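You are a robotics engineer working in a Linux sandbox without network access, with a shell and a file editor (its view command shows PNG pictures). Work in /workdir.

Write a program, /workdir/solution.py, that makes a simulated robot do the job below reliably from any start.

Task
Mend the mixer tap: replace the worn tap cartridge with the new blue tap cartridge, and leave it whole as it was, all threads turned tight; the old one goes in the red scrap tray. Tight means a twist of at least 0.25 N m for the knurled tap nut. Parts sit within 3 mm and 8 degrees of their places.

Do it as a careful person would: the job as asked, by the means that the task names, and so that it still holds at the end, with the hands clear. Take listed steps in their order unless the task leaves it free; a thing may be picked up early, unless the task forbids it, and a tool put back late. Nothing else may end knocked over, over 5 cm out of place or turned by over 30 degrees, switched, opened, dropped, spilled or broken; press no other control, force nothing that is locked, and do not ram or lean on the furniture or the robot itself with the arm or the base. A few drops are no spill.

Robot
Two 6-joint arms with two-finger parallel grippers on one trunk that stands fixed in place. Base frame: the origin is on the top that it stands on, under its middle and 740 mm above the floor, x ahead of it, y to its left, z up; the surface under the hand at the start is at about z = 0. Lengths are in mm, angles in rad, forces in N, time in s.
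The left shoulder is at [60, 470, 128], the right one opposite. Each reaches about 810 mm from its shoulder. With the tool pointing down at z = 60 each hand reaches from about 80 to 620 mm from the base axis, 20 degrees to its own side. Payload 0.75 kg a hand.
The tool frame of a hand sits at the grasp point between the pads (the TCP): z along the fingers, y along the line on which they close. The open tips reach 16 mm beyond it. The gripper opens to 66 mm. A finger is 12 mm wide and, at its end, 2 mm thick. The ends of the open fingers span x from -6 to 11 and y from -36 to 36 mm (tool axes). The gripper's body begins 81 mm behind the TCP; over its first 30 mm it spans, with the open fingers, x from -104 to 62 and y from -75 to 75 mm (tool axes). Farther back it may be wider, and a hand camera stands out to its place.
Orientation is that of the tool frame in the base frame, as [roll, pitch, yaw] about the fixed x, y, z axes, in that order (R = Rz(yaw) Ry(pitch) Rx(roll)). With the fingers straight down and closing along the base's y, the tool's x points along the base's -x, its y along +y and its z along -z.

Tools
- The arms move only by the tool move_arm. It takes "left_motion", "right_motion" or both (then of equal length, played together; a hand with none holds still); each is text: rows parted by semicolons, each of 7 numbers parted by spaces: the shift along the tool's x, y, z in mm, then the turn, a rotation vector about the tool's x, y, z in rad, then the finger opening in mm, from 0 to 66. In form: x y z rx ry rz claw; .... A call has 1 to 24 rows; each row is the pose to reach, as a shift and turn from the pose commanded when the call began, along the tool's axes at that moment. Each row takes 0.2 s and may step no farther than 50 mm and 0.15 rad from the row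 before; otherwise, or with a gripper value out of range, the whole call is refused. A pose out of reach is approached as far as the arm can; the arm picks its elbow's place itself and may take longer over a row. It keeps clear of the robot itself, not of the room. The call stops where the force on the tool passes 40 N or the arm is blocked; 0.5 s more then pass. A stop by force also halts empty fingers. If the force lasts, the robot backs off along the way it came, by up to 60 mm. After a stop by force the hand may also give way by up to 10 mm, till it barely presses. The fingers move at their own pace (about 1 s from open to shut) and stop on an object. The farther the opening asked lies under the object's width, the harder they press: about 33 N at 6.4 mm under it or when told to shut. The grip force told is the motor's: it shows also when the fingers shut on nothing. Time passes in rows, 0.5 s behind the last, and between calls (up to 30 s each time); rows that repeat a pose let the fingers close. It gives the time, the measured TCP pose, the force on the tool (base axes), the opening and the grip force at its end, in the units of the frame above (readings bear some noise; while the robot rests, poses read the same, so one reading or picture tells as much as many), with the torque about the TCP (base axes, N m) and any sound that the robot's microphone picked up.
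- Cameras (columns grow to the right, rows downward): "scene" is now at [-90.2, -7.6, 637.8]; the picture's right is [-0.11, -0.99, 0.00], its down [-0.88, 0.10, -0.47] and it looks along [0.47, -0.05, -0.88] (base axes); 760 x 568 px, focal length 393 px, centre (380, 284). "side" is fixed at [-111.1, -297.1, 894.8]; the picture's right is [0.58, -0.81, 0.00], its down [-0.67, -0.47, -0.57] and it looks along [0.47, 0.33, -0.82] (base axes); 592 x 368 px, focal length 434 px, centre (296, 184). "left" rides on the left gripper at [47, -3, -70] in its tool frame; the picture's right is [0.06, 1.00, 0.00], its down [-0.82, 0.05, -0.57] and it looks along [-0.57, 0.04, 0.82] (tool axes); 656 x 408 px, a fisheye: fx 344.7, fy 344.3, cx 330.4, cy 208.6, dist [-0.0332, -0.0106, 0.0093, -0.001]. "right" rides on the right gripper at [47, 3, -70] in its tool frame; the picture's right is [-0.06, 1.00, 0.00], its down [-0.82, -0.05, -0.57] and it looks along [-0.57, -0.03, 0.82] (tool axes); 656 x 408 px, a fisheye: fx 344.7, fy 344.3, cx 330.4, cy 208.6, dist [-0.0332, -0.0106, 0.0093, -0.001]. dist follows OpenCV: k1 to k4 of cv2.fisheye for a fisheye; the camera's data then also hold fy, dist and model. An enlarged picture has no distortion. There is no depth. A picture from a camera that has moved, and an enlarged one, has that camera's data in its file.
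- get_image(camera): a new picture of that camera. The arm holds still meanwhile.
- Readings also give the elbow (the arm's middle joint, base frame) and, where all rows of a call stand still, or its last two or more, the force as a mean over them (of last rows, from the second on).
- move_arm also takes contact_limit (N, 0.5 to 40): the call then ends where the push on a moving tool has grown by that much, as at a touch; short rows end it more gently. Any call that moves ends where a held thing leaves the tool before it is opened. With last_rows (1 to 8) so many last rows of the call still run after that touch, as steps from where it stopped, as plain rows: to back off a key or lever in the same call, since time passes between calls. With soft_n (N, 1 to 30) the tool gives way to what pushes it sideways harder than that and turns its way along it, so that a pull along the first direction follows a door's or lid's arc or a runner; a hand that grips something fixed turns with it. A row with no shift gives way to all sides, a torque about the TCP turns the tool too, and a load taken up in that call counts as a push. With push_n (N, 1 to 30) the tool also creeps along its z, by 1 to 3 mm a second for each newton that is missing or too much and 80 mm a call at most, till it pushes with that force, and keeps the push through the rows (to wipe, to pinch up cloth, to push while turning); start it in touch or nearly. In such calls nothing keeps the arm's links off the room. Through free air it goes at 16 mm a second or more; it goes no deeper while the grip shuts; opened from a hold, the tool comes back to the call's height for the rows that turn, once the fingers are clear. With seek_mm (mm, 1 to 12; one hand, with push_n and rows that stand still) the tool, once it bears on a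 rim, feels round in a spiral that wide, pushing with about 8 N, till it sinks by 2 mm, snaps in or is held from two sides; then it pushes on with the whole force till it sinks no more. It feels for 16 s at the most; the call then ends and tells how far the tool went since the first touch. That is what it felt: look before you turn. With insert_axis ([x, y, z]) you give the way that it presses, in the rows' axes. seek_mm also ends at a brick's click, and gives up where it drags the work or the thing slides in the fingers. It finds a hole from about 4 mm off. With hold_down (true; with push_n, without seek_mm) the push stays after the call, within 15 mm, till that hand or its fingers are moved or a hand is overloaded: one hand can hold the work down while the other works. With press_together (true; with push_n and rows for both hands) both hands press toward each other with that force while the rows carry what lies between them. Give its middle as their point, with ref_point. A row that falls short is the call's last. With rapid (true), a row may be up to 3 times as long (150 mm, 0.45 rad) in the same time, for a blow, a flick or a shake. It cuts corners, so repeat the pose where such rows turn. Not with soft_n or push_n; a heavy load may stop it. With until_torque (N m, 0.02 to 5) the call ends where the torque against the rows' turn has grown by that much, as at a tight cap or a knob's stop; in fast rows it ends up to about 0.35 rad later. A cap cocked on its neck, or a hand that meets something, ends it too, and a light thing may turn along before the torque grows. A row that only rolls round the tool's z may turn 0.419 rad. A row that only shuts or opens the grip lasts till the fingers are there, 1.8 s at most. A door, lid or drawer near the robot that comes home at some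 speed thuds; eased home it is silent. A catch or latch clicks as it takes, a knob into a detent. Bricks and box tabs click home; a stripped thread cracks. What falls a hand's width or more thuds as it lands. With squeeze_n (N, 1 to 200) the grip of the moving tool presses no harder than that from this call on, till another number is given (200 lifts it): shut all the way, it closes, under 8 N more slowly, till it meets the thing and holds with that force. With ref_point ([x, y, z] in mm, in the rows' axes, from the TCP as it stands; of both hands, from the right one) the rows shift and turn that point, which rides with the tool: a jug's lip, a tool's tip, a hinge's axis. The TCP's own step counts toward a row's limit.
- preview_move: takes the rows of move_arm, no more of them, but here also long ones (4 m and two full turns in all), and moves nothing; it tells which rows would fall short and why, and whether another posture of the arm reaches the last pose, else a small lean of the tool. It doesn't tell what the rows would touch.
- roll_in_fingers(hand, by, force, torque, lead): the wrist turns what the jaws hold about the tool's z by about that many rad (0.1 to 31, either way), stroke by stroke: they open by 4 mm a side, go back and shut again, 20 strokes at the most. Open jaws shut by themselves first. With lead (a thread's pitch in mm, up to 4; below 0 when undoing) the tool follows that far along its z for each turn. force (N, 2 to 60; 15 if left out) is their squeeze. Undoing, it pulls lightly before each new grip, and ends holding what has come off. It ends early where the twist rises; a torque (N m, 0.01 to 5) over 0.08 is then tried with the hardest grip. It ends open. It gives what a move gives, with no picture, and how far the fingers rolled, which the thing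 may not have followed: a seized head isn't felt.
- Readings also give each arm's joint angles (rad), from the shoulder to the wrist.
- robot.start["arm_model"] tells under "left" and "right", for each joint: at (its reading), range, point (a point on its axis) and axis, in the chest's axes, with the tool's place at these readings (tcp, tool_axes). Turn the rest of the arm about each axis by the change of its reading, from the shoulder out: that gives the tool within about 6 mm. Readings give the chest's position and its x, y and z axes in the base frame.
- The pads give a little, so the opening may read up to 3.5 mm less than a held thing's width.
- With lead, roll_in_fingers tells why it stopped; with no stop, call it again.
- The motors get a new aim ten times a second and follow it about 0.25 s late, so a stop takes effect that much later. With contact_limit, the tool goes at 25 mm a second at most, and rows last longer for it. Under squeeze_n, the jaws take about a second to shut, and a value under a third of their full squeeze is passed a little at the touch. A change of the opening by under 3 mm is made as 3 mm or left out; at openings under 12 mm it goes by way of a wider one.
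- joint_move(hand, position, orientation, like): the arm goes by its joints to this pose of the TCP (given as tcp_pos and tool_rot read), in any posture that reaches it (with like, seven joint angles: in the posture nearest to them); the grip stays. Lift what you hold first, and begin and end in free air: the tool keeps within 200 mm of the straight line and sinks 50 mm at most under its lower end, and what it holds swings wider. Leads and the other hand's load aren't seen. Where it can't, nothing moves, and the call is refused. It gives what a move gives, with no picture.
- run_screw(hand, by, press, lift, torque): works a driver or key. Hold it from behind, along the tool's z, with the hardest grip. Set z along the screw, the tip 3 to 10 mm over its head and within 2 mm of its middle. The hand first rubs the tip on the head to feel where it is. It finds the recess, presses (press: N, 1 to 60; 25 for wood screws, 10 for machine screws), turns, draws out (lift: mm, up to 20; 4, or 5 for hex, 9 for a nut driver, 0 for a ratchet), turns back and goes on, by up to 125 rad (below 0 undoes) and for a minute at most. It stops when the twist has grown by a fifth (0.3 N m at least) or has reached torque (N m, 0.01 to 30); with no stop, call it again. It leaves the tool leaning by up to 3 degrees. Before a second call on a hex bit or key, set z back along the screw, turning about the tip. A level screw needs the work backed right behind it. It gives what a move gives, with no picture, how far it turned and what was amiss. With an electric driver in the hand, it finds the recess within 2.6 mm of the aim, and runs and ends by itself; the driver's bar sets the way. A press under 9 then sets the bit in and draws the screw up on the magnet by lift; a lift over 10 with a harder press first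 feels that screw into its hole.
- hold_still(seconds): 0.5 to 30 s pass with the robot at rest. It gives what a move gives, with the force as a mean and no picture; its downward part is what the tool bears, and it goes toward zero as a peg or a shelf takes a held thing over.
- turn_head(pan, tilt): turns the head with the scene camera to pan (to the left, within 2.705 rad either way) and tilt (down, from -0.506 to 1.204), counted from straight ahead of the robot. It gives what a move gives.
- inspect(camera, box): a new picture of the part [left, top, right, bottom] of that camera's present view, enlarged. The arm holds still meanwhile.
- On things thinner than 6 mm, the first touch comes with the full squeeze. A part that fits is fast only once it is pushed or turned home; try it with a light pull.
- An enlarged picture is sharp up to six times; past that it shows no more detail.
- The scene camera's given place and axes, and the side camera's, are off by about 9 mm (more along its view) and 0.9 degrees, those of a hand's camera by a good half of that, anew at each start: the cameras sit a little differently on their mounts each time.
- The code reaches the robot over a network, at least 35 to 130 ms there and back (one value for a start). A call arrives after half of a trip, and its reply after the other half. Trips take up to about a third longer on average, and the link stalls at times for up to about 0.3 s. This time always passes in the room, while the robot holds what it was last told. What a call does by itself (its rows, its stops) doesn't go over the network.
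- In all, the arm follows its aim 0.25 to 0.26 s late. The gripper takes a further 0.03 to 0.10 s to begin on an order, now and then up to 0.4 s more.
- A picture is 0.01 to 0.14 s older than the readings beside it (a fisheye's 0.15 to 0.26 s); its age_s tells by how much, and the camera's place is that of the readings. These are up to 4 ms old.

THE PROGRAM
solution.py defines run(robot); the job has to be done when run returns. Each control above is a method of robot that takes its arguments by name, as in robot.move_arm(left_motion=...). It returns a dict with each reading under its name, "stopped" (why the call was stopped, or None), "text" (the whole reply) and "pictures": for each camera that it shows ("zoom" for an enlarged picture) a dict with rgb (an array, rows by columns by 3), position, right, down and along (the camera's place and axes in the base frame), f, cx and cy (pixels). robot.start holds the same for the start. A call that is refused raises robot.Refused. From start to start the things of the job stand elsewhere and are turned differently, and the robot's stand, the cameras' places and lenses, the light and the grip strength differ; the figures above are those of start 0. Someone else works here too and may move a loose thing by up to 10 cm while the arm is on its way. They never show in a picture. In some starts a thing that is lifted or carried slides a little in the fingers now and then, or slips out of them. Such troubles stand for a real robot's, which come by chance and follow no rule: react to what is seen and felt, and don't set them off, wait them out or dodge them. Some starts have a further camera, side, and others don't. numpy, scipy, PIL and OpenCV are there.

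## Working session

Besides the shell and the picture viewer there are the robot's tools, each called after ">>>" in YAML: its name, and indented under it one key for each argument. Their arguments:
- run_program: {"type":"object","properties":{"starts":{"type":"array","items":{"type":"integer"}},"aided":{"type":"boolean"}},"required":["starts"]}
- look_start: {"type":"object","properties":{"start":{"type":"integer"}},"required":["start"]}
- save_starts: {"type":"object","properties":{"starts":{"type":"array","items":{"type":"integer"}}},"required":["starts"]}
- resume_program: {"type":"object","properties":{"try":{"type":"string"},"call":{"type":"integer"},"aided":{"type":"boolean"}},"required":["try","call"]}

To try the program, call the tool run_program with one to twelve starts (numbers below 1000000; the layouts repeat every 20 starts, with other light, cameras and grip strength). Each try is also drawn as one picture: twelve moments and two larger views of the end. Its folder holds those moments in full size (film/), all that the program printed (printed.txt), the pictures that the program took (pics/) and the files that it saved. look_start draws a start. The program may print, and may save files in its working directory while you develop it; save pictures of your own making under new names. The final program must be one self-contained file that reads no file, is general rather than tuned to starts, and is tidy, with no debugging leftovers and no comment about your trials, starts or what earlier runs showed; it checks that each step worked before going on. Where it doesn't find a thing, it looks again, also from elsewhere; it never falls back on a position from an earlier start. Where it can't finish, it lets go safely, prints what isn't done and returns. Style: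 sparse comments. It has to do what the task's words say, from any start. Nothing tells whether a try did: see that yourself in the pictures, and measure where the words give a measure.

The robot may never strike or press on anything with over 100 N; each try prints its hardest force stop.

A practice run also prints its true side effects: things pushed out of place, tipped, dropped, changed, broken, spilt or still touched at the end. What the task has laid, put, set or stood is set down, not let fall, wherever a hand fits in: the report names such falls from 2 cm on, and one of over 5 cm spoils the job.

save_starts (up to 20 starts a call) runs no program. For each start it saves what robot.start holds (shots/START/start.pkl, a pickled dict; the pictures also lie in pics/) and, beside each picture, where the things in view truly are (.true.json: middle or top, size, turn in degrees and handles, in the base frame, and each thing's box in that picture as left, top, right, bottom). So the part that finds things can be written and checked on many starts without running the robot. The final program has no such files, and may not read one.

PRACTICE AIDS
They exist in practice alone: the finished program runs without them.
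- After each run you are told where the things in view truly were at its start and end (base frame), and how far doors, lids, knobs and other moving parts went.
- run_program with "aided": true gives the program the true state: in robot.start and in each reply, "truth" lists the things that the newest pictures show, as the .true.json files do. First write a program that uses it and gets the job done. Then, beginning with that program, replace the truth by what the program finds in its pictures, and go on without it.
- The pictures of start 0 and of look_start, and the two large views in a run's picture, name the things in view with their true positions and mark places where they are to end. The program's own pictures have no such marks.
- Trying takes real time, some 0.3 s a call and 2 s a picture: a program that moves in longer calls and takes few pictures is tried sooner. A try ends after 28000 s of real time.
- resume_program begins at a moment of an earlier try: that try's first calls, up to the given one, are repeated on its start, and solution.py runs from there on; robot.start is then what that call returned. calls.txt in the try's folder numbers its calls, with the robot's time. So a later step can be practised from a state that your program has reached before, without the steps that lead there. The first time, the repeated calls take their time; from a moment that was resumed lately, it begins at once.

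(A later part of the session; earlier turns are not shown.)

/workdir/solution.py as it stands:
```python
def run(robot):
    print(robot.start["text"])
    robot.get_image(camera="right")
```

View /tmp/a.png

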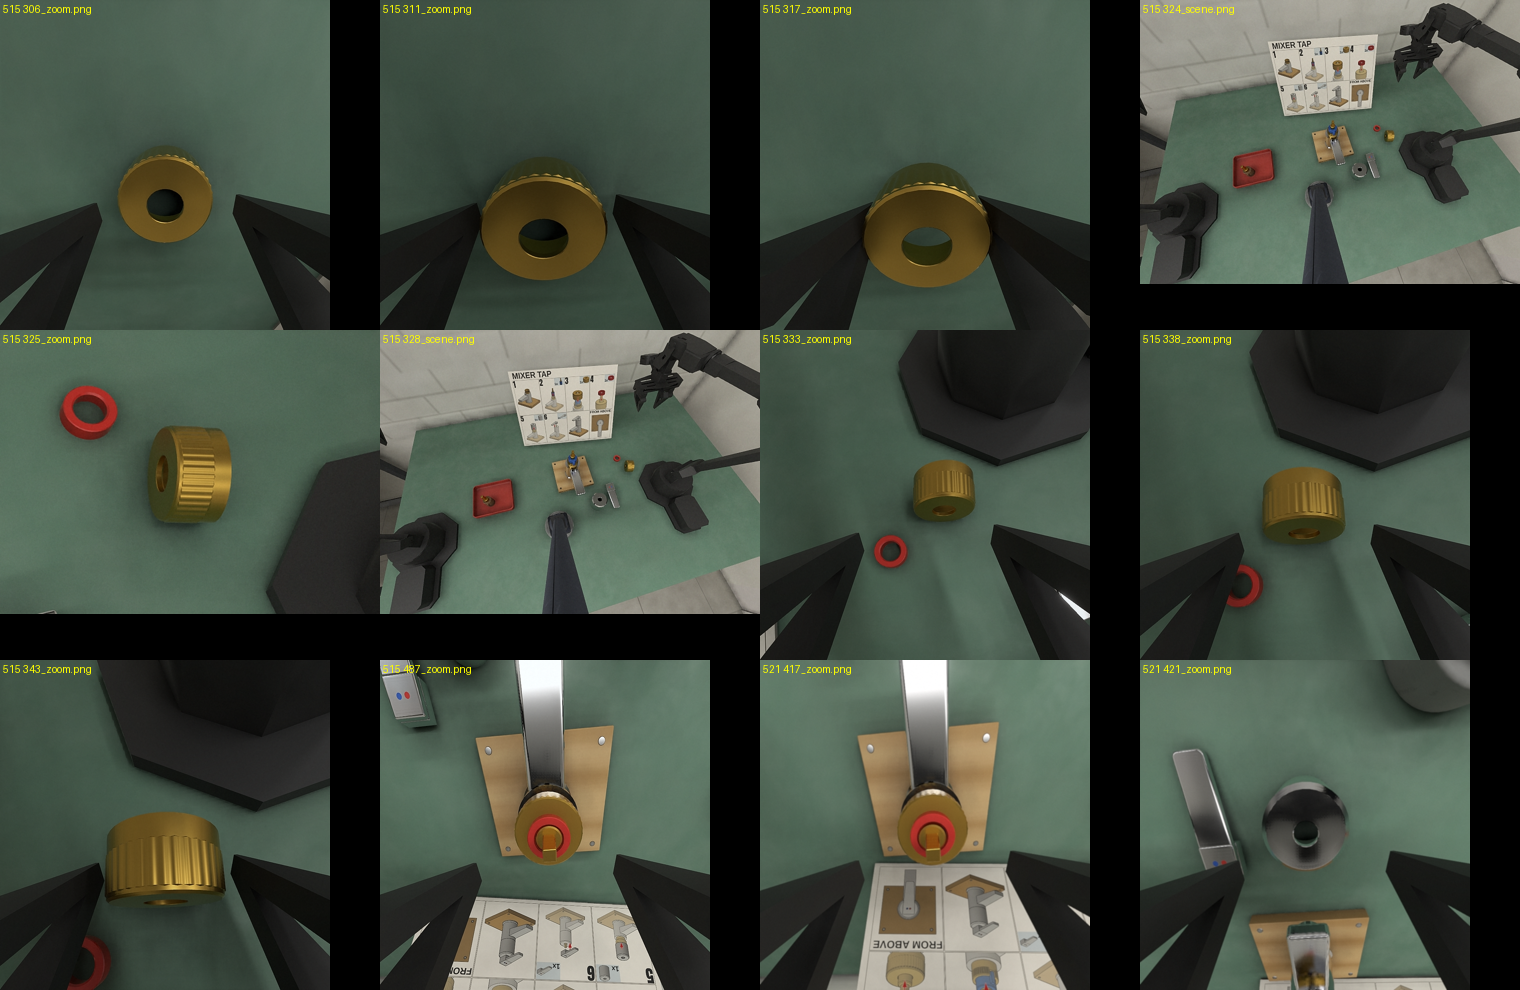

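>>> resume_program:
  try: "072_start515"
  call: 283

```text
start 515: the program ran to its end; ended at 346 s after 1 calls; force stops 0; side effects: none; picture: runs/073_start515/film.png
truly, at the start (base frame, mm): blue tap cartridge middle [188.0, -230.0, 40.0], turned 60.0 degrees; chrome dome middle [200.0, -100.0, 131.0], turned -90.0 degrees; mixer lever middle [165.0, -100.0, 178.0], turned -90.0 degrees; red scrap tray top [170.0, 230.0, 4.0], turned -90.0 degrees; mixer tap leaflet middle [465.0, -139.0, 133.0], turned -98.0 degrees; red scrap tray middle [170.0, 230.0, 13.0], turned -90.0 degrees
truly, at the end (base frame, mm): blue tap cartridge middle [198.0, -100.0, 140.0], turned -89.0 degrees; knurled tap nut middle [200.0, -353.0, 25.0], turned -16.0 degrees; hot limit ring middle [226.0, -317.0, 5.0], turned -89.0 degrees; chrome dome middle [48.0, -165.0, 31.0], turned -89.0 degrees; mixer lever middle [64.0, -233.0, 7.0], turned -90.0 degrees; worn tap cartridge middle [153.0, 244.0, 44.0], turned -90.0 degrees; red scrap tray top [170.0, 230.0, 4.0], turned -90.0 degrees; mixer tap leaflet middle [465.0, -139.0, 133.0], turned -98.0 degrees; red scrap tray middle [170.0, 230.0, 13.0], turned -90.0 degrees
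time: 346.1
left_tcp_pos: [276.5, 410.3, 303.1]
left_tool_rot: [-3.133, -0.004, -3.133]
left_wrist_force: [0.0, 0.3, 0.4]
left_wrist_torque: [0.02, 0.0, 0.0]
left_grip_width: 30.0
left_grip_force: 0.0
left_joint angles: [0.262, -0.412, 0.0, 1.726, 0.009, 1.829, 0.272]
left_elbow: [-3.0, 486.9, 427.0]
right_tcp_pos: [309.3, -411.4, 203.7]
right_tool_rot: [-3.119, 0.035, -3.089]
right_wrist_force: [-0.5, 0.2, -1.0]
right_wrist_torque: [-0.03, -0.12, 0.01]
right_grip_width: 38.5
right_grip_force: 0.1
right_joint angles: [0.253, -0.356, 0.0, 2.016, -0.03, 1.452, 0.204]
right_elbow: [13.1, -482.0, 429.9]
right joints allow a turn about the tool's z of: [2.793, -3.142]
chest position: [0.1, -0.1, 127.9]
chest axes: [[1.0, 0.0, 0.0], [0.0, 1.0, 0.0], [0.0, 0.0, 1.0]]
head pan, tilt: [-0.25, 1.101]
heard: thud
stopped in row 9 (right hand): the held thing left the tool; the commanded pose is now the measured one
```

```bash
cd /workdir && cp dev/final_v18.py solution.py && wc -l solution.py && python -c "import ast;ast.parse(open('solution.py').read());print('ok')" && ls
```

```text
1618 solution.py
ok
__pycache__
dev
pics
runs
shots
solution.py
src
start0
```

```bash
cd /workdir && ls runs | tail -30; d=$(ls -d runs/072*515* | head -1); echo $d; ls $d; cat $d/printed.txt | tail -20; wc -l $d/calls.txt; sed -n 275,360p $d/calls.txt | cut -c1-220
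```

```text
070_start379
070_start380
070_start381
070_start382
070_start383
071_start484
071_start485
071_start486
071_start487
071_start488
071_start489
071_start490
071_start491
071_start494
071_start496
071_start500
071_start503
072_start512
072_start513
072_start515
072_start517
072_start518
072_start519
072_start521
072_start522
072_start525
072_start526
072_start528
072_start530
073_start515
runs/072_start515
calls.txt
film
film.png
pics
printed.txt
solution.py
The tap is mended and the worn cartridge is in the tray.
533 runs/072_start515/calls.txt
275 337.1 s move_arm
276 338.0 s move_arm
277 338.0 s inspect
278 339.1 s move_arm
279 339.9 s move_arm
280 341.3 s move_arm
281 343.1 s move_arm
282 343.2 s inspect
283 346.1 s move_arm
284 347.5 s move_arm
285 348.5 s move_arm
286 349.3 s move_arm
287 350.4 s turn_head
288 351.5 s hold_still
289 351.8 s get_image
290 352.0 s inspect
291 355.3 s turn_head
292 356.4 s hold_still
293 356.5 s get_image
294 356.7 s preview_move
295 356.8 s preview_move
296 361.4 s move_arm
297 362.5 s move_arm
298 362.6 s inspect
299 364.7 s move_arm
300 365.5 s move_arm
301 366.3 s move_arm
302 367.2 s move_arm
303 367.3 s inspect
304 368.9 s move_arm
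305 369.7 s move_arm
306 370.5 s move_arm
307 371.3 s move_arm
308 371.4 s inspect
309 373.0 s move_arm
310 374.8 s move_arm
311 374.9 s inspect
312 375.2 s get_image
313 375.7 s preview_move
314 380.0 s move_arm
315 382.6 s move_arm
316 382.6 s inspect
317 383.8 s move_arm
318 384.6 s move_arm
319 385.5 s move_arm
320 387.1 s move_arm
321 388.8 s move_arm
322 390.0 s move_arm
323 392.2 s move_arm
324 392.6 s preview_move
325 392.7 s preview_move
326 396.1 s move_arm
327 396.2 s inspect
328 397.9 s move_arm
329 398.7 s move_arm
330 399.6 s move_arm
331 400.4 s move_arm
332 400.5 s inspect
333 401.8 s move_arm
334 402.6 s move_arm
335 403.4 s move_arm
336 404.1 s move_arm
337 404.9 s move_arm
338 405.8 s move_arm
339 406.6 s move_arm
340 407.4 s move_arm
341 407.5 s inspect
342 408.5 s move_arm
343 409.3 s move_arm
344 410.1 s move_arm
345 410.9 s move_arm
346 412.1 s move_arm
347 413.9 s move_arm
348 414.0 s inspect
349 418.5 s move_arm
350 418.5 s inspect
351 419.7 s move_arm
352 420.5 s move_arm
353 421.3 s move_arm
354 422.1 s move_arm
355 423.0 s move_arm
356 423.8 s move_arm
357 424.6 s move_arm
358 425.4 s move_arm
359 426.2 s move_arm
360 427.0 s move_arm
```

```bash
cd /workdir && sed -n 1,420p solution.py
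```

```text
"""Mend the mixer tap: strip it, swap the cartridge, build it up again."""
import collections
import contextlib
import copy
import itertools
import re

import cv2
import numpy as np
from scipy.optimize import least_squares
from scipy.spatial.transform import Rotation

inv = np.linalg.inv
norm = np.linalg.norm
DOWN = np.diag([-1.0, 1.0, -1.0])
UP = np.array([0.0, 0.0, 1.0])


class Trouble(Exception):
    """A step did not work."""


class Lost(Trouble):
    """The part is no longer in the fingers."""


# ---------------------------------------------------------------- geometry

def turn(vector):
    return Rotation.from_rotvec(vector).as_matrix()


def rotvec(R):
    return Rotation.from_matrix(R).as_rotvec()


def pose(R=np.eye(3), p=(0, 0, 0)):
    T = np.eye(4)
    T[:3, :3], T[:3, 3] = R, p
    return T


def shift(x=0.0, y=0.0, z=0.0):
    return pose(p=(x, y, z))


def nudge(v):
    return pose(turn(v[3:6]), v[:3])


def upright(p, yaw=0.0):
    return pose(turn(yaw * UP), p)


def pitch(angle):
    return pose(turn([0, angle, 0]))


def bank(angle):
    return pose(turn([angle, 0, 0]))


def spin(angle):
    return pose(turn(angle * UP))


def downward(p, yaw=0.0):
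    return pose(turn(yaw * UP) @ DOWN, p)


def apply(T, points):
    return np.asarray(points, float) @ T[:3, :3].T + T[:3, 3]


def gap(A, B):
    """Shift and turn from pose A to pose B, in the outer frame's axes."""
    return np.r_[B[:3, 3] - A[:3, 3], rotvec(B[:3, :3] @ A[:3, :3].T)]


def blend(A, B, t):
    d = gap(A, B) * t
    return pose(turn(d[3:]) @ A[:3, :3], A[:3, 3] + d[:3])


def heading(T):
    return np.arctan2(T[1, 0], T[0, 0])


def wrap(a):
    return (a + np.pi) % (2 * np.pi) - np.pi


def unit(v):
    return v / norm(v, axis=-1, keepdims=True)


def block(*ranges):
    return np.stack(np.meshgrid(*[np.linspace(*r) for r in ranges]), -1).reshape(-1, len(ranges))


# ---------------------------------------------------------------- pictures

COLOURS = {"mat": ((-0.09, 0.055), (-0.06, 0.1)), "grey": ((0.055, 0.17), (-0.18, -0.01)),
           "red": ((0.41, 2), (-0.25, 0.15)), "blue": ((-1, 0.07), (-2, -0.2)), "brass": ((0.08, 0.38), (0.24, 2)),
           "wood": ((0.16, 0.38), (-0.02, 0.22)), "warm": ((0.08, 0.38), (0.02, 2))}


class View:
    """An undistorted picture. T: the camera's pose; fresh: the pixels where a missing part may show."""

    def __init__(self, picture):
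        self.rgb = picture["rgb"].astype(np.float32)
        self.f = picture["f"]
        self.c = np.array([picture["cx"], picture["cy"]]) - 0.5
        u, _, vt = np.linalg.svd(np.array([picture[k] for k in ("right", "down", "along")], float).T)
        self.T = pose(u @ vt, picture["position"])
        self.h, self.w = self.rgb.shape[:2]
        self.log = np.log(cv2.GaussianBlur(self.rgb, (0, 0), 0.6) + 14)
        r, g, b = np.moveaxis(cv2.GaussianBlur(self.rgb, (0, 0), 0.8) + 6, -1, 0)
        red, yellow = (r - g) / (r + g), (g - b) / (g + b)
        overexposed = np.clip((r - 245) / 10, 0, 1)
        red += overexposed * np.maximum(0, np.minimum(0.15, 0.8 * yellow) - red)
        mat = (yellow - red > 0.1) & (red < -0.01) & (yellow < 0.22) & (g > 35)
        self.light, self.fresh = g, np.ones_like(g)
        self.red = red - np.median(np.r_[red[mat], [-0.11] * 999])
        self.yellow = yellow - np.median(np.r_[yellow[mat], [0.09] * 999])

    def mask(self, colour):
        """Colours are told by their difference from the green mat's."""
        (a, b), (c, d) = COLOURS[colour]
        return ((self.red > a) & (self.red < b) & (self.yellow > c) & (self.yellow < d)).astype(np.float32)

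    def pix(self, q):
        return self.f * q[..., :2] / np.maximum(q[..., 2:], 1.0) + self.c

    def project(self, points, T=None):
        return self.pix(apply(inv(self.T if T is None else T), points))

    def on_plane(self, uv, z):
        uv = np.asarray(uv, float)
        d = np.concatenate([(uv - self.c) / self.f, np.ones(uv.shape[:-1] + (1,))], -1) @ self.T[:3, :3].T
        return self.T[:3, 3] + d * (z - self.T[2, 3]) / d[..., 2:]

    def within(self, other):
        """For each pixel, where the other view shows the same point of the table."""
        return other.project(self.on_plane(np.stack(np.meshgrid(np.arange(self.w), np.arange(self.h)), -1), 0))

    def shows(self, uv, margin=2):
        return (uv > margin).all(-1) & (uv < np.array([self.w, self.h]) - 1 - margin).all(-1)

    def covered(self, points):
        outline = cv2.convexHull(self.project(points).clip(-4000, 4000).astype(np.int32))
        return cv2.fillConvexPoly(np.zeros((self.h, self.w), np.uint8), outline, 1) > 0

    def normals(self, T, points, along, outward):
        uv = self.project(points, T)
        d = self.project(points + 0.2 * along, T) - uv
        n = unit(np.stack([d[:, 1], -d[:, 0]], 1))
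        flip = ((self.project(points + 0.2 * outward, T) - uv) * n).sum(1) < 0
        return uv, np.where(flip[:, None], -n, n)


def sample(image, uv):
    grid = uv.reshape(-1, uv.shape[-2], 2).astype(np.float32)
    parts = [cv2.remap(image, grid[i:i + 30000], None, cv2.INTER_LINEAR, borderMode=cv2.BORDER_REPLICATE)
             for i in range(0, len(grid), 30000)]
    return np.concatenate(parts).reshape(uv.shape[:-1] + image.shape[2:])


def profiles(image, uv, n, steps):
    side = np.stack([-n[:, 1], n[:, 0]], 1)[:, None]
    line = uv[:, None] + steps[..., None] * n[:, None]
    return sum(sample(image, line + j * side) for j in (-1, 0, 1)) / 3


def edge_middle(image, uv, n):
    d = profiles(image, uv, n, np.arange(-3, 3.1, 0.5))
    a, b = d[:, :2].mean(1, keepdims=True), d[:, -2:].mean(1, keepdims=True)
    part = (d - b) / np.where(abs(a - b) < 1e-3, 1e-3, a - b)
    return uv + np.clip(part[:, 2:-2].sum(1) * 0.5 - 2.25, -2, 2)[:, None] * n


def solve(residuals, size=6, soft=0.3):
    scale = np.array([1, 1, 1, 0.005, 0.005, 0.005])[:size]
    return least_squares(residuals, np.zeros(size), loss="soft_l1", f_scale=soft, x_scale=scale, max_nfev=30)


# ---------------------------------------------------------------- camera mount

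def finger_outline(width):
    points, along, outward = [], [], []
    for side in (-1, 1):
        far = np.array([-1.55, side * width / 2, 16])
        near = far + [10.2, side * 0.68, 0]
        for start, d, n, t in ((far, [1, 0, 0], [0, 0, 1], np.linspace(1.5, 8.7, 10)),
                               (far, [-0.167, 0, -1], [-1, -side, 0], np.linspace(2, 28, 20)),
                               (near, [0.249, side * 0.284, -1], [0, 0, 1], np.linspace(1.5, 14, 12))):
            points += list(start + t[:, None] * d)
            along += [d] * len(t)
            outward += [n] * len(t)
    return np.array(points), np.array(along, float), np.array(outward, float)


def fit_mount(view, given, width):
    """The hand camera's true pose in the tool frame, from the fingers in its picture."""
    P, D, N = finger_outline(width)
    grey = np.log(view.light + 4)
    soft = cv2.GaussianBlur(grey, (0, 0), 2)
    _, n = view.normals(given, P, D, N)
    a, found = np.arange(-14, 14.1, 0.7), []
    for depth in np.arange(-30, 30.1, 1.3):
        grid = np.stack(np.meshgrid(a, a, depth), -1).reshape(-1, 1, 3)
        uv = view.pix(apply(inv(given), P) - grid)
        score = (np.clip(sample(soft, uv + 3 * n) - sample(soft, uv - 3 * n), -0.3, 0.6) * view.shows(uv)).mean(1)
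        found.append((given @ pose(p=grid[score.argmax(), 0]), score.max()))
    X = best(found)[0]
    for reach in (8, 4, 2):
        uv, n = view.normals(X, P, D, N)
        steps = np.arange(-reach - 1, reach + 1.1, 0.5)
        values = profiles(grey, uv, n, steps)
        rise = values[:, 4:] - values[:, :-4]
        seen = edge_middle(view.rgb[..., 1].copy(), uv + steps[2:-2][rise.argmax(1), None] * n, n)
        ok = (rise.max(1) > 0.12) & view.shows(seen, 4)

        def residuals(x):
            moved = X @ nudge(x)
            return np.r_[((view.project(P, moved) - seen) * n).sum(1)[ok], gap(given, moved)[3:] / 0.004]

        fit = solve(residuals)
        X = X @ nudge(fit.x)
    fingers = np.bincount(np.flatnonzero(ok)[abs(fit.fun[:-3]) < 0.8] * 2 // len(P), minlength=2)
    return X if fingers.min() > 0.7 * len(P) / 2 else None


# ---------------------------------------------------------------- the tap's board

BOARD = np.array([70.0, 75.0, 18.0])
SPOUT = np.array([-124.0, 16.0, 85.4])
SCREWS = np.array([[x, y, 18.6] for x in (-58, 58) for y in (-63, 63)])


def board_outline(eye, count):
    points, outward = [], []
    for k in (0, 1):
        for side in (-1, 1):
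            p, n = np.zeros((count, 3)), np.zeros((count, 3))
            p[:, k], n[:, k] = side * BOARD[k], side
            p[:, 1 - k] = np.linspace(-0.94, 0.94, count) * BOARD[1 - k]
            p[:, 2] = -0.8 if side * eye[k] > BOARD[k] else BOARD[2] - 1
            points.append(p)
            outward.append(n)
    return np.vstack(points), np.cross(np.vstack(outward), UP), np.vstack(outward)


def search_board(view, T, span):
    P, _, N = board_outline(T[:3, 3], 16)
    wood, green = (cv2.GaussianBlur(view.mask(colour), (0, 0), 2.5) for colour in ("wood", "mat"))
    lean = np.radians(np.arange(-span, span + 0.1, 0.8))
    roll = np.radians(np.arange(-0.8 * span, 0.8 * span + 0.1, 1.6))
    turns = turn(np.stack(np.meshgrid(lean, lean, roll), -1).reshape(-1, 3)) @ T[:3, :3]
    best = (-1.0, T)
    for dz in np.linspace(-1.5, 1.5, 5) * span:
        eye = T[:3, 3] + dz * UP
        inner, outer = (view.pix((P + s * N - eye) @ turns) for s in (-4, 4))
        score = (sample(wood, inner) * sample(green, outer) * view.shows(outer)).mean(1)
        if score.max() > best[0]:
            best = (score.max(), pose(turns[score.argmax()], eye))
    return best[1]


def find_screws(view, T):
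    a = np.arange(-8, 8.01, 0.25)
    grid = np.stack(np.meshgrid(a, a, [0.0]), -1)[:, :, 0]
    r = norm(grid, axis=-1)
    points, seen = [], []
    for screw in SCREWS:
        uv = view.project(screw + grid, T)
        colour = sample(view.rgb, uv) + 6
        warm = (colour[..., 0] - colour[..., 2]) / (colour[..., 0] + colour[..., 2])
        ring, core = warm[(r > 6.5) & (r < 8)], np.median(warm[r < 1.5])
        if view.shows(uv).all() and ring.std() < 0.03 and np.median(ring) - core > 0.1:
            weight = np.clip(2 * (np.median(ring) - warm) / (np.median(ring) - core) - 0.5, 0, 1) * (r < 6.5)
            points.append(screw)
            seen.append(view.project(screw + (grid * weight[..., None]).sum((0, 1)) / weight.sum(), T))
    return np.reshape(points, (-1, 3)), np.reshape(seen, (-1, 2))


def find_spout(view, T):
    x = np.linspace(-118, -32, 30)
    P = np.array([[a, side * SPOUT[1], SPOUT[2]] for side in (-1, 1) for a in x])
    uv, n = view.normals(T, P, np.array([1.0, 0, 0]), P * [0, 1, 0])
    steps = np.arange(11, -9.1, -0.5)
    v = profiles(view.log, uv, n, steps)
    change = norm(v[:, 2:] - v[:, :-2], axis=-1)
    peak = (change[:, 1:-1] > 0.12) & (change[:, 1:-1] > change[:, 2:])
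    i, k = np.arange(len(P)), peak.argmax(1)
    a, b, c = (change[i, k + j] for j in range(3))
    at = steps[2:-2][k] - 0.25 * np.clip((c - a) / np.maximum(2 * b - a - c, 1e-6), -1, 1)
    ok = peak.any(1) & (abs(at) < 7.5) & view.shows(uv, 4) & (sample(view.red, uv + 10 * n) < 0.37)
    ok = np.tile(ok[:30] & ok[30:] & (abs(at[:30] + at[30:]) < 3.5), 2)
    return P[ok], n[ok], (uv + at[:, None] * n)[ok]


def fit_board(view, guess, span, spout):
    """The camera's pose in the tap's frame and its information matrix, or None."""
    T = search_board(view, guess, span)
    contrast = view.rgb[..., 0] - view.rgb[..., 1]
    for reach in (12, 6, 3, 2):
        P, D, N = board_outline(T[:3, 3], 40)
        uv, n = view.normals(T, P, D, N)
        steps = np.arange(-reach - 3, reach + 3.1, 0.5)
        v = profiles(view.red, uv, n, steps)
        fall = (v[:, 4:-8] - v[:, 8:-4]) * ((v[:, :-12] > 0.14) & (v[:, :-12] < 0.37) & (v[:, 12:] < 0.06))
        seen = edge_middle(contrast, uv + steps[6:-6][fall.argmax(1), None] * n, n)
        ok = (fall.max(1) > 0.05) & view.shows(seen, 5)
        if ok.sum() < 40:
            return None
        screws, spots = find_screws(view, T) if reach < 4 else (SCREWS[:0], seen[:0])
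        Q, m, marks = find_spout(view, T)
        weight = 0.5 * (spout and reach < 4 and abs(T[1, 3]) < 14 and len(Q) > 12)

        def residuals(x):
            moved = T @ nudge(x)
            wide = np.reshape(((view.project(Q, moved) - marks) * m).sum(1), (2, -1))
            return np.r_[((view.project(P, moved) - seen) * n).sum(1)[ok], weight * (wide[0] - wide[1]),
                         2 * (view.project(screws, moved) - spots).ravel(), gap(guess, moved)[:3] / 200]

        fit = solve(residuals)
        T = T @ nudge(fit.x)
    good = abs(fit.fun[:ok.sum()]) < 0.5
    sides = np.bincount(np.flatnonzero(ok)[good] // 40, minlength=4)
    if good.sum() < 55 or good.mean() < 0.75 or np.sort(sides)[1] < 8:
        return None
    return T, fit.jac.T @ fit.jac / 0.4 ** 2


# ---------------------------------------------------------------- the arm

class Arm:
    """One arm. T is its tool's true pose: the reading, corrected by what its camera has seen."""

    JOINTS = [0, 1, 3, 4, 5, 6]

    def __init__(self, robot, side):
        self.robot, self.side = robot, side
        model = robot.start["arm_model"][side]
        chest = pose(np.array(robot.start["chest axes"], float).T, robot.start["chest position"])
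        self.points = apply(chest, model["point"])[self.JOINTS]
        self.directions = unit(np.array(model["axis"], float)[self.JOINTS]) @ chest[:3, :3].T
        self.zero, self.limits = np.array(model["at"])[self.JOINTS], np.array(model["range"])[self.JOINTS]
        self.shoulder = self.points[1]
        self.lookout = downward([280, np.sign(self.shoulder[1]) * 410, 300])
        self.mount = self.load = self.held = None
        self.sightings, self.snapped = [], False
        self.errors = np.zeros(10)
        self.note(robot.start)
        self.claw = min(66.0, round(self.width))

    def note(self, reply):
        get = lambda name: reply[f"{self.side}_{name}"]
        self.reply = reply
        read = pose(Rotation.from_euler("xyz", get("tool_rot")).as_matrix(), get("tcp_pos"))
        self.q = np.array(get("joint angles"), float)[self.JOINTS]
        self.force, self.torque = np.array(get("wrist_force")), np.array(get("wrist_torque"))
        self.width = get("grip_width")
        if heard := re.search(r"heard: .*(snap|pop)", reply["text"]):
            self.snapped = heard[1] == "snap"
        self.read, self.tool = read, inv(self.chain(self.q)[-1]) @ read
        self.T = self.true(self.q, self.tool, self.errors)
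        return reply

    def chain(self, q):
        T, out = np.eye(4), []
        for R, point in zip(turn(self.directions * (q - self.zero)[:, None]), self.points):
            T = T @ pose(R, point - R @ point)
            out.append(T)
        return np.array(out)

    def true(self, q, tool, errors):
        return upright(errors[6:9], errors[9]) @ self.chain(q + errors[:6])[-1] @ tool

    def joints(self, T, q):
        """The joint readings, found from q on, at which the tool is truly at T; None if out of reach."""
        T, q = inv(upright(self.errors[6:9], self.errors[9])) @ T, q + self.errors[:6]
        for _ in range(25):
            links = self.chain(q)
            d = gap(links[-1] @ self.tool, T)
            if norm(d * [1, 1, 1, 100, 100, 100]) < 0.02:
                return q - self.errors[:6]
            axes = np.einsum("kij,kj->ki", links[:, :3, :3], self.directions)
            points = np.einsum("kij,kj->ki", links[:, :3, :3], self.points) + links[:, :3, 3]
            step = np.linalg.lstsq(np.c_[np.cross(axes, T[:3, 3] - d[:3] - points), axes].T, d, rcond=None)[0]
            q = q + step / max(1, abs(step).max() / 0.4)
        return None

    def posture(self, T):
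        """The joint readings for the tool at T with the elbow up and the wrist unflipped; None if too near a limit."""
        x, y = T[:2, 3] - self.shoulder[:2]
        bearing = np.arctan2(y, x)
        q = self.joints(T, np.array([bearing, 0.3, 1.2, 0, 1.6, bearing - np.arctan2(-T[0, 1], T[1, 1])]))
        if q is None:
            return None
        q[5] = wrap(q[5])
        spare = np.minimum(q - self.limits[:, 0], self.limits[:, 1] - q)
        return q if q[4] > 0.25 and (spare > [0.1, 0.1, 0.25, 1.3, 0.06, 0.05]).all() else None

    def line(self, goal):
        """Poses on the straight line to the goal, turning the way round that the joints allow."""
        q = self.posture(goal)
        if q is None:
            raise Trouble(f"the {self.side} arm does not reach far enough")
        count = 2 + int(max(norm(gap(self.T, goal)[:2]) / 25, abs(q - self.q).max() / 0.3))
        turned = lambda t: self.true(self.q + t * (q - self.q), self.tool, self.errors)[:3, :3]
        return [pose(turned(t), blend(self.T, goal, t)[:3, 3]) for t in np.linspace(0, 1, count)]

    def eased(self, path):
        """The poses, tilted back where the wrist does not bend that far."""
        q = self.q
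        for T in path:
            for _ in range(20):
```

```bash
cd /workdir && cat dev/build.sh && sed -n 420,820p solution.py
```

```text
#!/bin/bash
# dev/build.sh [RUN CALL]
cd /workdir
( cat src/[a-y]_*.py dev/spy.py; if [ -n "$1" ]; then echo "REPLAY = ('$1', $2)"; else echo "REPLAY = None"; fi; echo "DROPS = ${DROPS:-None}"; cat dev/main.py ) > solution.py
python -m py_compile solution.py
            for _ in range(20):
                q = q if (found := self.joints(T, q)) is None else found
                if found is None or q[4] < self.limits[4, 1] - 0.05:
                    break
                T = pose(turn(-0.04 * self.chain(q)[4, :3, :3] @ self.directions[4]) @ T[:3, :3], T[:3, 3])
            yield T

    def learn(self, camera, information):
        """Refits the joints' offsets to the camera poses seen so far; the newest counts most."""
        self.sightings = self.sightings[-7:] + [(self.q, self.tool, camera, np.linalg.cholesky(information).T)]
        prior = np.array([0.03] * 6 + [10, 10, 4, 0.02])
        drift = np.array([1.5] * 3 + [0.006] * 3)

        def residuals(errors):
            out = [errors / prior]
            for age, (q, tool, seen, root) in enumerate(self.sightings[::-1]):
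                E = inv(seen) @ self.true(q, tool, errors) @ self.mount
                e = np.r_[E[:3, 3], rotvec(E[:3, :3])]
                out.append(e / drift / 2 if age else root @ e)
            return np.concatenate(out)

        self.errors = least_squares(residuals, self.errors, x_scale=prior, max_nfev=8).x
        self.note(self.reply)

    def motion(self, rows):
        return {f"{self.side}_motion": "; ".join(" ".join(f"{v:.4f}" for v in row) for row in rows)}

    def play(self, rows, **options):
        reply = self.note(self.robot.move_arm(**self.motion(rows), **options))
        if self.load and self.width < max(self.claw + 2, self.held - 5):
            raise Lost(f"the {self.load.name} slipped out of the fingers")
        return reply

    def commands(self, path):
        """The poses to ask for so that the tool truly follows the path, as far as that is in reach."""
        q, out = self.q, []
        for T in path:
            q = self.joints(T, q)
            if q is None:
                break
            out.append(self.chain(q)[-1] @ self.tool)
        return out

    def row(self, E):
        return [*E[:3, 3], *rotvec(E[:3, :3]), self.claw]

    def reaches(self, T):
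        """Whether the tool gets there, with a margin, without meeting the robot's own body."""
        inward = pose(p=12 * unit((self.shoulder - T[:3, 3]) * [1, 1, 0]) - 8 * UP)
        turns, above = self.line(T), shift(z=max(0, 150 - T[2, 3])) @ T
        places = np.linspace(self.lookout[:3, 3], above[:3, 3], len(turns))
        path = self.commands([pose(P[:3, :3], p) for P, p in zip(turns, places)] + [inward @ T])
        path = path[::-1 - len(path) // 20][::-1]
        reply = self.robot.preview_move(**self.motion([self.row(inv(self.read) @ P) for P in path]))
        return not re.search(rf" {len(path)} \(row [^;]*body", reply["text"])

    def glide(self, *targets, step=30.0, rest=0, **options):
        """Through the poses in straight lines, easing in and out. False if stopped on the way."""
        corners = [self.T, *targets]
        legs = [max(norm(d[:3]) / step, norm(d[3:]) / 0.125, 1e-6) for d in map(gap, corners, corners[1:])]
        ends = np.r_[0, np.cumsum(legs)]
        ramp = [0.35, 0.7] if ends[-1] > 2.5 else []
        paces = np.array(ramp + [1.0] * int(np.ceil(ends[-1] - 2 * sum(ramp))) + ramp[::-1])
        path = []
        for s in np.cumsum(paces) / paces.sum() * ends[-1]:
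            k = min(np.searchsorted(ends, s) - 1, len(legs) - 1)
            path.append(blend(corners[k], corners[k + 1], (s - ends[k]) / legs[k]))
        start, wanted, path = self.read, len(path), self.commands(path)
        whole = len(path) == wanted
        path += path[-1:] * rest
        while path:
            count = len(path) if len(path) <= 23 else 18
            part, path = path[:count], path[count:]
            reply = self.play([self.row(inv(start) @ T) for T in part], **options)
            start = part[-1]
            if reply["stopped"] or "out of reach" in reply["text"]:
                return False
        return whole

    def roll(self, angle, pace=0.4, **options):
        """Turns the wrist alone; positive is clockwise as seen from above."""
        count = 1 + int(abs(angle) / pace)
        return self.play([[0, 0, 0, 0, 0, angle * (i + 1) / count, self.claw] for i in range(count)], **options)

    def settle(self, target, within=0.8, tries=5):
        for _ in range(tries):
            d = gap(self.T, target)
            if norm(d[:3] * [1, 1, 0.4]) < within and norm(d[3:]) < 0.012 * within:
                return True
            if not self.glide(blend(self.T, target, 1.0 if norm(d[:3]) > 6 else 0.8), step=15):
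                return False
        return False

    def descend(self, target, within=0.7):
        """Down in shrinking steps, so that the joints' friction keeps its sense while the aim is corrected."""
        for left in (14, 7, 3, 1):
            if left + 1.5 < apply(inv(self.T), target[:3, 3])[2] and not self.glide(target @ shift(z=-left), step=12):
                return False
        for _ in range(5):
            E = inv(self.T) @ target
            if norm(E[:2, 3]) < within and -3 < E[2, 3] < 2 and norm(rotvec(E[:3, :3])) < 0.015 * within:
                break
            overshoot, relief = -E[2, 3] * (-3 < E[2, 3] < 0), max(4, E[2, 3] + 1) * (self.force[2] > 10)
            if norm(self.force[:2]) > 16 or not self.glide(target @ shift(z=overshoot - relief)):
                return False
        return True

    def press(self, force, rows, **options):
        way = (inv(self.read) @ self.commands([shift(z=-5) @ self.T])[0])[:3, 3]
        return self.play([self.row(np.eye(4))] * rows, push_n=force, insert_axis=unit(way).tolist(), **options)

    def sink(self, force):
        """Presses down until the tool goes no deeper."""
        for _ in range(6):
            before = self.T
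            self.press(force, 6)
            if gap(self.T, before)[2] < 1.5:
                break

    def relax(self):
        """A stop at a touch ends a sideways strain, which would fling the hand aside when it lets go."""
        if norm(self.force[:2]) > 7:
            self.play([self.row(shift(z=z)) for z in (2, 4, 6)], contact_limit=0.5)

    def fingers(self, opening, rest=0, **options):
        self.claw = opening
        return self.play([[0] * 6 + [opening]] * (1 + rest), **options)

    def picture(self, box):
        view = View(self.robot.inspect(camera=self.side, box=box)["pictures"]["zoom"])
        if self.mount is not None:
            view.T = self.T @ self.mount
        return view

    def calibrate(self):
        view = self.picture([140, 70, 520, 290])
        self.mount = fit_mount(view, inv(self.read) @ view.T, self.width)
        return self.mount is not None


# ---------------------------------------------------------------- the parts' shapes

class Shape:
    """A turned profile of (radius, z) corners, and bars between two ends of (x, half width, low z, high z)."""

    def __init__(self, profile=(), bars=(), dots=(), marks=()):
        self.profile = np.reshape(profile, (-1, 2)).astype(float)
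        self.bars = np.reshape(bars, (-1, 2, 4)).astype(float)
        self.solid = np.zeros((900, 400), np.uint8)
        if len(profile):
            cv2.fillPoly(self.solid, [np.round(self.profile * 10).astype(np.int32)], 1)
            self.solid = cv2.erode(self.solid, np.ones((3, 3)), borderType=cv2.BORDER_REFLECT)
            self.solid[:2] = 0
        lines = [self.line(a, b) for a, b in zip(marks, np.roll(marks, 1, 0))]
        for r, *middle in [(r, 0, 0, z) for r, z in self.profile if r > 0] + list(dots):
            a = np.linspace(0, 2 * np.pi, int(3 * r + 12), endpoint=False)
            radial = np.stack([np.cos(a), np.sin(a), 0 * a], 1)
            lines.append(np.c_[r * radial + middle, np.cross(UP, radial)])
        for bar in self.bars:
            a, b = np.array([[[x, w, low], [x, w, high], [x, -w, high], [x, -w, low]] for x, w, low, high in bar])
            for k in range(4):
                lines += [self.line(a[k], b[k]), self.line(a[k - 1], a[k]), self.line(b[k - 1], b[k])]
        self.lines = np.vstack(lines)
        self.place(np.eye(4))

    def place(self, frame):
        self.frame, self.points = frame, apply(frame, self.lines[:, :3])
        self.height, self.radius = self.points[:, 2].max(), norm(self.points[:, :2], axis=1).max()
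        self.middle = 0.8 * self.height * UP
        self.size = norm(self.points - self.middle, axis=1).max()

    def resting(self, tipped):
        other = copy.copy(self)
        other.place(shift(z=-apply(tipped, self.points)[:, 2].min()) @ tipped)
        return other

    @staticmethod
    def line(a, b):
        count = max(1, int(norm(b - a) / 1.5))
        t = (np.arange(count)[:, None] + 0.5) / count
        return np.c_[a + t * (b - a), np.tile(unit(b - a), (count, 1))]

    def contains(self, points):
        r, z = np.hypot(points[..., 0], points[..., 1]), points[..., 2]
        out = self.solid[np.clip(z * 10 + 0.5, 0, 899).astype(int), np.clip(r * 10 + 0.5, 0, 399).astype(int)] > 0
        for a, b in self.bars:
            t = (points[..., 0] - a[0]) / (b[0] - a[0])
            w, low, high = (a[k] + t * (b[k] - a[k]) for k in (1, 2, 3))
            out |= (abs(t - 0.5) < 0.499) & (abs(points[..., 1]) < w - 0.05) & (z > low + 0.05) & (z < high - 0.05)
        return out

    def edges(self, eye):
        lines, eye = [self.lines], apply(inv(self.frame), eye)
        for (r, z), (r2, z2) in zip(self.profile, self.profile[1:]):
            if 0 < r == r2 < norm(eye[:2]) and z2 > z + 3:
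                for side in (-1, 1):
                    p = turn(side * np.arccos(r / norm(eye[:2])) * UP) @ (r * unit(eye * [1, 1, 0]))
                    lines.append(self.line(p + z * UP, p + z2 * UP))
        lines = np.vstack(lines)
        rays = lines[:, None, :3] + unit(eye - lines[:, None, :3]) * np.arange(0.4, 100, 0.8)[:, None]
        lines = lines[~self.contains(rays).any(1)]
        across = unit(lines[:, :3] - eye) @ np.linalg.svd(eye[None])[2][1:].T * norm(eye)
        lines = lines[np.sort(np.unique(np.round(across / 1.8), axis=0, return_index=True)[1])]
        return apply(self.frame, lines[:, :3]), lines[:, 3:] @ self.frame[:3, :3].T


def crossings(view, T, P, D):
    uv = view.pix(apply(T, P))
    d = view.pix(apply(T, P + 0.2 * D)) - uv
    return uv, np.stack([d[:, 1], -d[:, 0]], 1) / np.maximum(norm(d, axis=1, keepdims=True), 1e-6)


def slope(image, uv, n, step):
    return norm(sample(image, uv + step * n) - sample(image, uv - step * n), axis=-1)


def best_guess(view, shape, guesses, blur):
    """Of poses that differ little, the one whose edges fall best on the picture's, and its score."""
    guesses = inv(view.T) @ np.array(guesses)
    P, D = shape.edges(inv(guesses[len(guesses) // 2])[:3, 3])
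    P, D = P[::1 + len(P) // 150], D[::1 + len(P) // 150]
    image, scores = cv2.GaussianBlur(view.log, (0, 0), blur), []
    for batch in np.array_split(guesses, 1 + len(guesses) // 1000):
        R, t = batch[:, :3, :3].transpose(0, 2, 1), batch[:, None, :3, 3]
        uv, ahead = view.pix(P @ R + t), view.pix((P + 0.2 * D) @ R + t)
        d = unit(ahead - uv + 1e-9)
        across, along = (np.minimum(slope(image, uv, n, blur), 0.3) for n in (d[..., ::-1] * [1, -1], d))
        scores += list(((across - along) * view.shows(uv) * sample(view.fresh, uv)).mean(1))
    return view.T @ guesses[np.argmax(scores)], max(scores)


def fit_shape(view, shape, guess, prior, spread, reaches=(5, 3, 2, 1.5)):
    """Refines a pose on the picture's edges. spread: how far it may differ from the prior, in its own axes."""
    X = guess
    for reach in reaches:
        T = inv(view.T) @ X
        P, D = shape.edges(inv(T)[:3, 3])
        uv, n = crossings(view, T, P, D)
        steps = np.arange(-reach - 1.5, reach + 1.6, 0.5)
        v = profiles(view.log, uv, n, steps)
        rise = norm(v[:, 4:] - v[:, :-4], axis=-1)
        before, here, after = rise[:, :-2], rise[:, 1:-1], rise[:, 2:]
        merit = (here >= before) * (here > after) * np.minimum(here, 0.4) * np.exp(-(steps[3:-3] / reach) ** 2)
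        i, k = np.arange(len(P)), merit.argmax(1)
        part = (after - before)[i, k] / np.maximum(2 * here - before - after, 1e-6)[i, k]
        seen = uv + (steps[3:-3][k] + 0.25 * np.clip(part, -1, 1))[:, None] * n
        shown = view.shows(uv, 5)
        ok = shown & (merit[i, k] > 0) & (here[i, k] > 0.09) & (sample(view.fresh, uv[None])[0] > 0.5)

        def residuals(x):
            E = inv(prior) @ X @ nudge(x)
            off = np.r_[E[:3, 3], rotvec(E[:3, :3])] / spread
            return np.r_[((view.pix(apply(T @ nudge(x), P)) - seen) * n).sum(1)[ok], off * (1 + abs(off))]

        fit = solve(residuals, soft=0.5)
        X = X @ nudge(fit.x)
    return X, (abs(fit.fun[:-6]) < 0.8).sum() / max(shown.sum(), 40)


def around(T, centre, span, step):
    ranges = [np.linspace(-a, a, 2 * int(round(a / b)) + 1) * (a >= b / 2) for a, b in zip(span, step)]
    grid = np.stack(np.meshgrid(*ranges), -1).reshape(-1, 6)
    E = np.tile(np.eye(4), (len(grid), 1, 1))
    E[:, :3, :3] = turn(grid[:, 3:])
    E[:, :3, 3] = grid[:, :3] + centre - E[:, :3, :3] @ centre
    return T @ E


def scan(view, shape, X, span, size, limit=np.inf):
    step = np.array([1, 1, 1, 1 / shape.size, 1 / shape.size, 1 / shape.radius])
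    scale = view.f / norm(apply(X, shape.middle) - view.T[:3, 3])
    poses = around(X, shape.middle, np.minimum(span, limit * step), size * step)
    return best_guess(view, shape, poses, max(1.0, 0.45 * size * scale))


def best(fits):
    return max(fits, key=lambda fit: fit[1])


def fit_part(view, shape, colour, guess, span, spread):
    """A part's pose within span of the guess and how well it fits, from 0 to 1."""
    spread, rough = np.array(spread, float), scan(view, shape, guess, span, 3.5)[0]
    starts = [guess] + [scan(view, shape, X, span, 1.2, 3.5)[0] for X in (guess, rough)]
    X, quality = best(fit_shape(view, shape, X, guess, spread) for X in starts)
    if span[5]:
        turned = best_guess(view, shape, [X @ spin(a) for a in np.linspace(-0.4, 0.4, 41)], 1.5)[0]
        X, quality = best([(X, quality), fit_shape(view, shape, turned, guess, spread, (2, 1.5))])
    inside = view.covered(apply(X, shape.points))
    least = 0.03 if colour == "grey" else 0.15  # chrome mostly mirrors what is round it
    return X, quality * (inside.any() and view.mask(colour)[inside].mean() > least)


NUT = Shape([(21.5, 0), (24.9, 0), (24.9, 26.2), (23.85, 27.3), (9.9, 27.3), (9.9, 24), (21.5, 24)])
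RING = Shape([(10.3, 0), (14.9, 0), (14.9, 8.9), (14.4, 9.4), (10.3, 9.4)])
DOME = Shape([(26, 0), (28, 0), (28, 58.1), (25, 61.2), (8, 61.2), (8, 59), (26, 59)])
CARTRIDGE = Shape([(0, 0), (15.5, 0), (15.5, 39), (14.5, 40), (9, 40), (9, 53.2), (8, 54.2), (0, 54.2)],
                  [(-3.9, 3.9, 54.2, 80.3), (3.9, 3.9, 54.2, 80.3), (-19.3, 3.2, 16, 34.7), (-15, 3.2, 16, 34.7)])
ROLLED_CARTRIDGE = Shape([*CARTRIDGE.profile[:-1], (4.8, 54.2), (4.8, 80.3), (0, 80.3)])
LEVER = Shape([], [(-15.5, 15.1, 0, 19.4), (15.5, 15.1, 0, 19.4), (-83.3, 11.4, 15, 19.4), (-15.5, 14.9, 14, 19.4),
                   (-14.8, 14, 19.4, 20.5), (14.4, 14, 19.4, 20.5),
                   (-82.2, 10.3, 19.4, 20.5), (-16.2, 13.8, 19.4, 20.5)],
              [(2.5, 0, 4, 21.2), (2.5, 0, -4, 21.2)], 4.4 * np.array([(1, 1, 0), (1, -1, 0), (-1, -1, 0), (-1, 1, 0)]))
WHOLE_TAP = Shape([], [(-83.3, 11.4, 182, 187), (15.5, 15.1, 181, 187), (-124, 16, 75, 85.4), (-28, 16, 70, 85.4)])
FINGERTIPS = shift(-3.5, 0, -9)


def lug_angle(view, X):
    """By which quarter turn the pose of a cartridge that is seen from above misses its lug."""
    lug = np.array([[x, y, z] for x in (-18.5, -17.5) for y in (-2, 0, 2) for z in (18, 26, 34)])
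    body = CARTRIDGE.lines[norm(CARTRIDGE.lines[:, :2], axis=1) < 15.6, :3]
    outline = cv2.convexHull(view.project(apply(X, body * [1.05, 1.05, 1])).astype(np.float32))
    scores = []
    for quarter in range(4):
        uv = view.project(apply(X @ spin(quarter * np.pi / 2), lug))
        clear = np.array([cv2.pointPolygonTest(outline, (u, v), False) < 0 for u, v in uv]) & view.shows(uv)
        scores.append((sample(view.mask("blue"), uv[None])[0, clear].sum() + 0.4) / (clear.sum() + 1))
    return np.argmax(scores) * np.pi / 2


class Part:
    """seat: its height on the tap; entry: how far above that it first meets a tight place; push: what seats it;
    grip: the point by which it is held when upright; waists: the same when tipped, the best first;
    sides: the ways in which it can rest, each with the side to turn it onto next."""

    def __init__(self, name, shape, colour, seat, entry, push, grip, waists, sides):
        self.name, self.shape, self.colour = name, shape, colour
        self.seat, self.entry, self.push, self.waists = seat, entry, push, waists
        self.sides, self.after = [shape.resting(tipped) for tipped, _ in sides], [after for _, after in sides]
        self.grasp = downward(grip)
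        self.opening = gape(self.width(self.grasp))
        self.round = not len(shape.bars)
        self.spot, self.side, self.last = None, 0, None

    def lay(self, X, side):
        self.spot, self.side, self.last = X, side, X[:3, 3]

    def spins(self, side):
        """Whether it looks the same however it is turned when it rests on that side."""
        return self.round and side != 1

    def width(self, grasp):
        pads = block((0, 7, 3), (-33, 33, 133), (-8, 15, 7))
        return 2 * abs(pads[self.shape.contains(apply(grasp, pads)), 1]).max(initial=0)

    def grasps(self, side, cramped):
        """The ways to hold it as it rests: cost, the tool's pose on its spot, and the side to put it down on."""
        frame = self.sides[side].frame
        if not side:
            quarters = (0,) if self.round else (0, 2) if self.shape is LEVER else (0, 1, -1, 2)
            for lean, quarter in itertools.product((0, 0.3, -0.3, 0.55, -0.55, 0.75, -0.75), quarters):
                cost = 10 * abs(lean) + abs(quarter) + 3 * bool(lean or quarter)
                yaw = quarter * np.pi / 2
                yield cost, frame @ spin(yaw) @ self.grasp @ pitch(lean), 0
                if self.shape is LEVER:
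                    yield cost + 12, frame @ downward(self.waists[1] + 9 * UP, yaw) @ pitch(lean), 0
                elif self.shape is CARTRIDGE and abs(lean) > 0.5:
                    for eighth in (0, np.pi / 4):
                        yield cost + 12, frame @ downward(32 * UP, yaw + eighth) @ pitch(lean) @ FINGERTIPS, 0
            return
        onward = frame[:3, :3] @ self.sides[self.after[side]].frame[2, :3]
        rolls = (0, 0.3, -0.3) if cramped and side == 1 and self.shape is not LEVER else (0,)
        for (rank, waist), roll in itertools.product(enumerate(self.waists), rolls):
            above = downward(apply(frame, waist), np.arctan2(onward[1], onward[0])) @ bank(roll)
            for lean, yaw in itertools.product((0, 0.3, -0.3, 0.55, -0.55, 0.72, 0.8, -0.8), (0, np.pi)):
                grasp = above @ pitch(lean) @ spin(yaw) @ FINGERTIPS
                if lean > 0.7 and not rank:
                    yield 8 - 10 * lean + 80 * abs(roll), grasp, self.after[side]
                else:
                    yield 20 + 10 * abs(lean) + 3 * rank + 15 * abs(roll), grasp, side


def gape(width):
    return min(66, max(30, width + 16))


def parts():
    axial = lambda *heights: [z * UP for z in heights]
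    two = [(np.eye(4), 0), (pitch(np.pi / 2), 0)]
    three = two + [(pitch(np.pi), 1)]
    five = [(pitch(-0.2), 0)] + three[1:] + [(bank(side * np.pi / 2) @ spin(side * 0.054), 1) for side in (-1, 1)]
    worn, new = (Part(name, CARTRIDGE, colour, 100, 28, 12, (2.5, 0, 73), axial(26, 8, 47, 68), two)
                 for name, colour in (("worn cartridge", "wood"), ("blue cartridge", "blue")))
    worn.sides[1] = new.sides[1] = ROLLED_CARTRIDGE.resting(pitch(np.pi / 2))
    nut = Part("nut", NUT, "warm", 117, 13, 6, (0.5, 0, 20), axial(14), three)
    ring = Part("ring", RING, "red", 144, 10.5, 4, (2, 0, 17), axial(5), two)
    dome = Part("dome", DOME, "grey", 100, 44, 5, (2, 0, 48), axial(33, 12, 52), three)
    lever = Part("lever", LEVER, "grey", 167, 13.5, 18, (2, 0, 17), [(0, 0, 10), (-40, 0, 17.5), (-76, 0, 17.5)], five)
    return worn, nut, ring, dome, lever, new


# ---------------------------------------------------------------- the table from the head

CELL = 4.0
TABLE = np.stack(np.meshgrid(np.arange(-100, 700, CELL), np.arange(-700, 700, CELL), [0.0], indexing="ij"), -1)[:, :, 0]


def from_above(view, colour, z=0.0):
    uv = view.project(TABLE + z * UP)
    return sample(view.mask(colour), uv) * view.shows(uv)
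```

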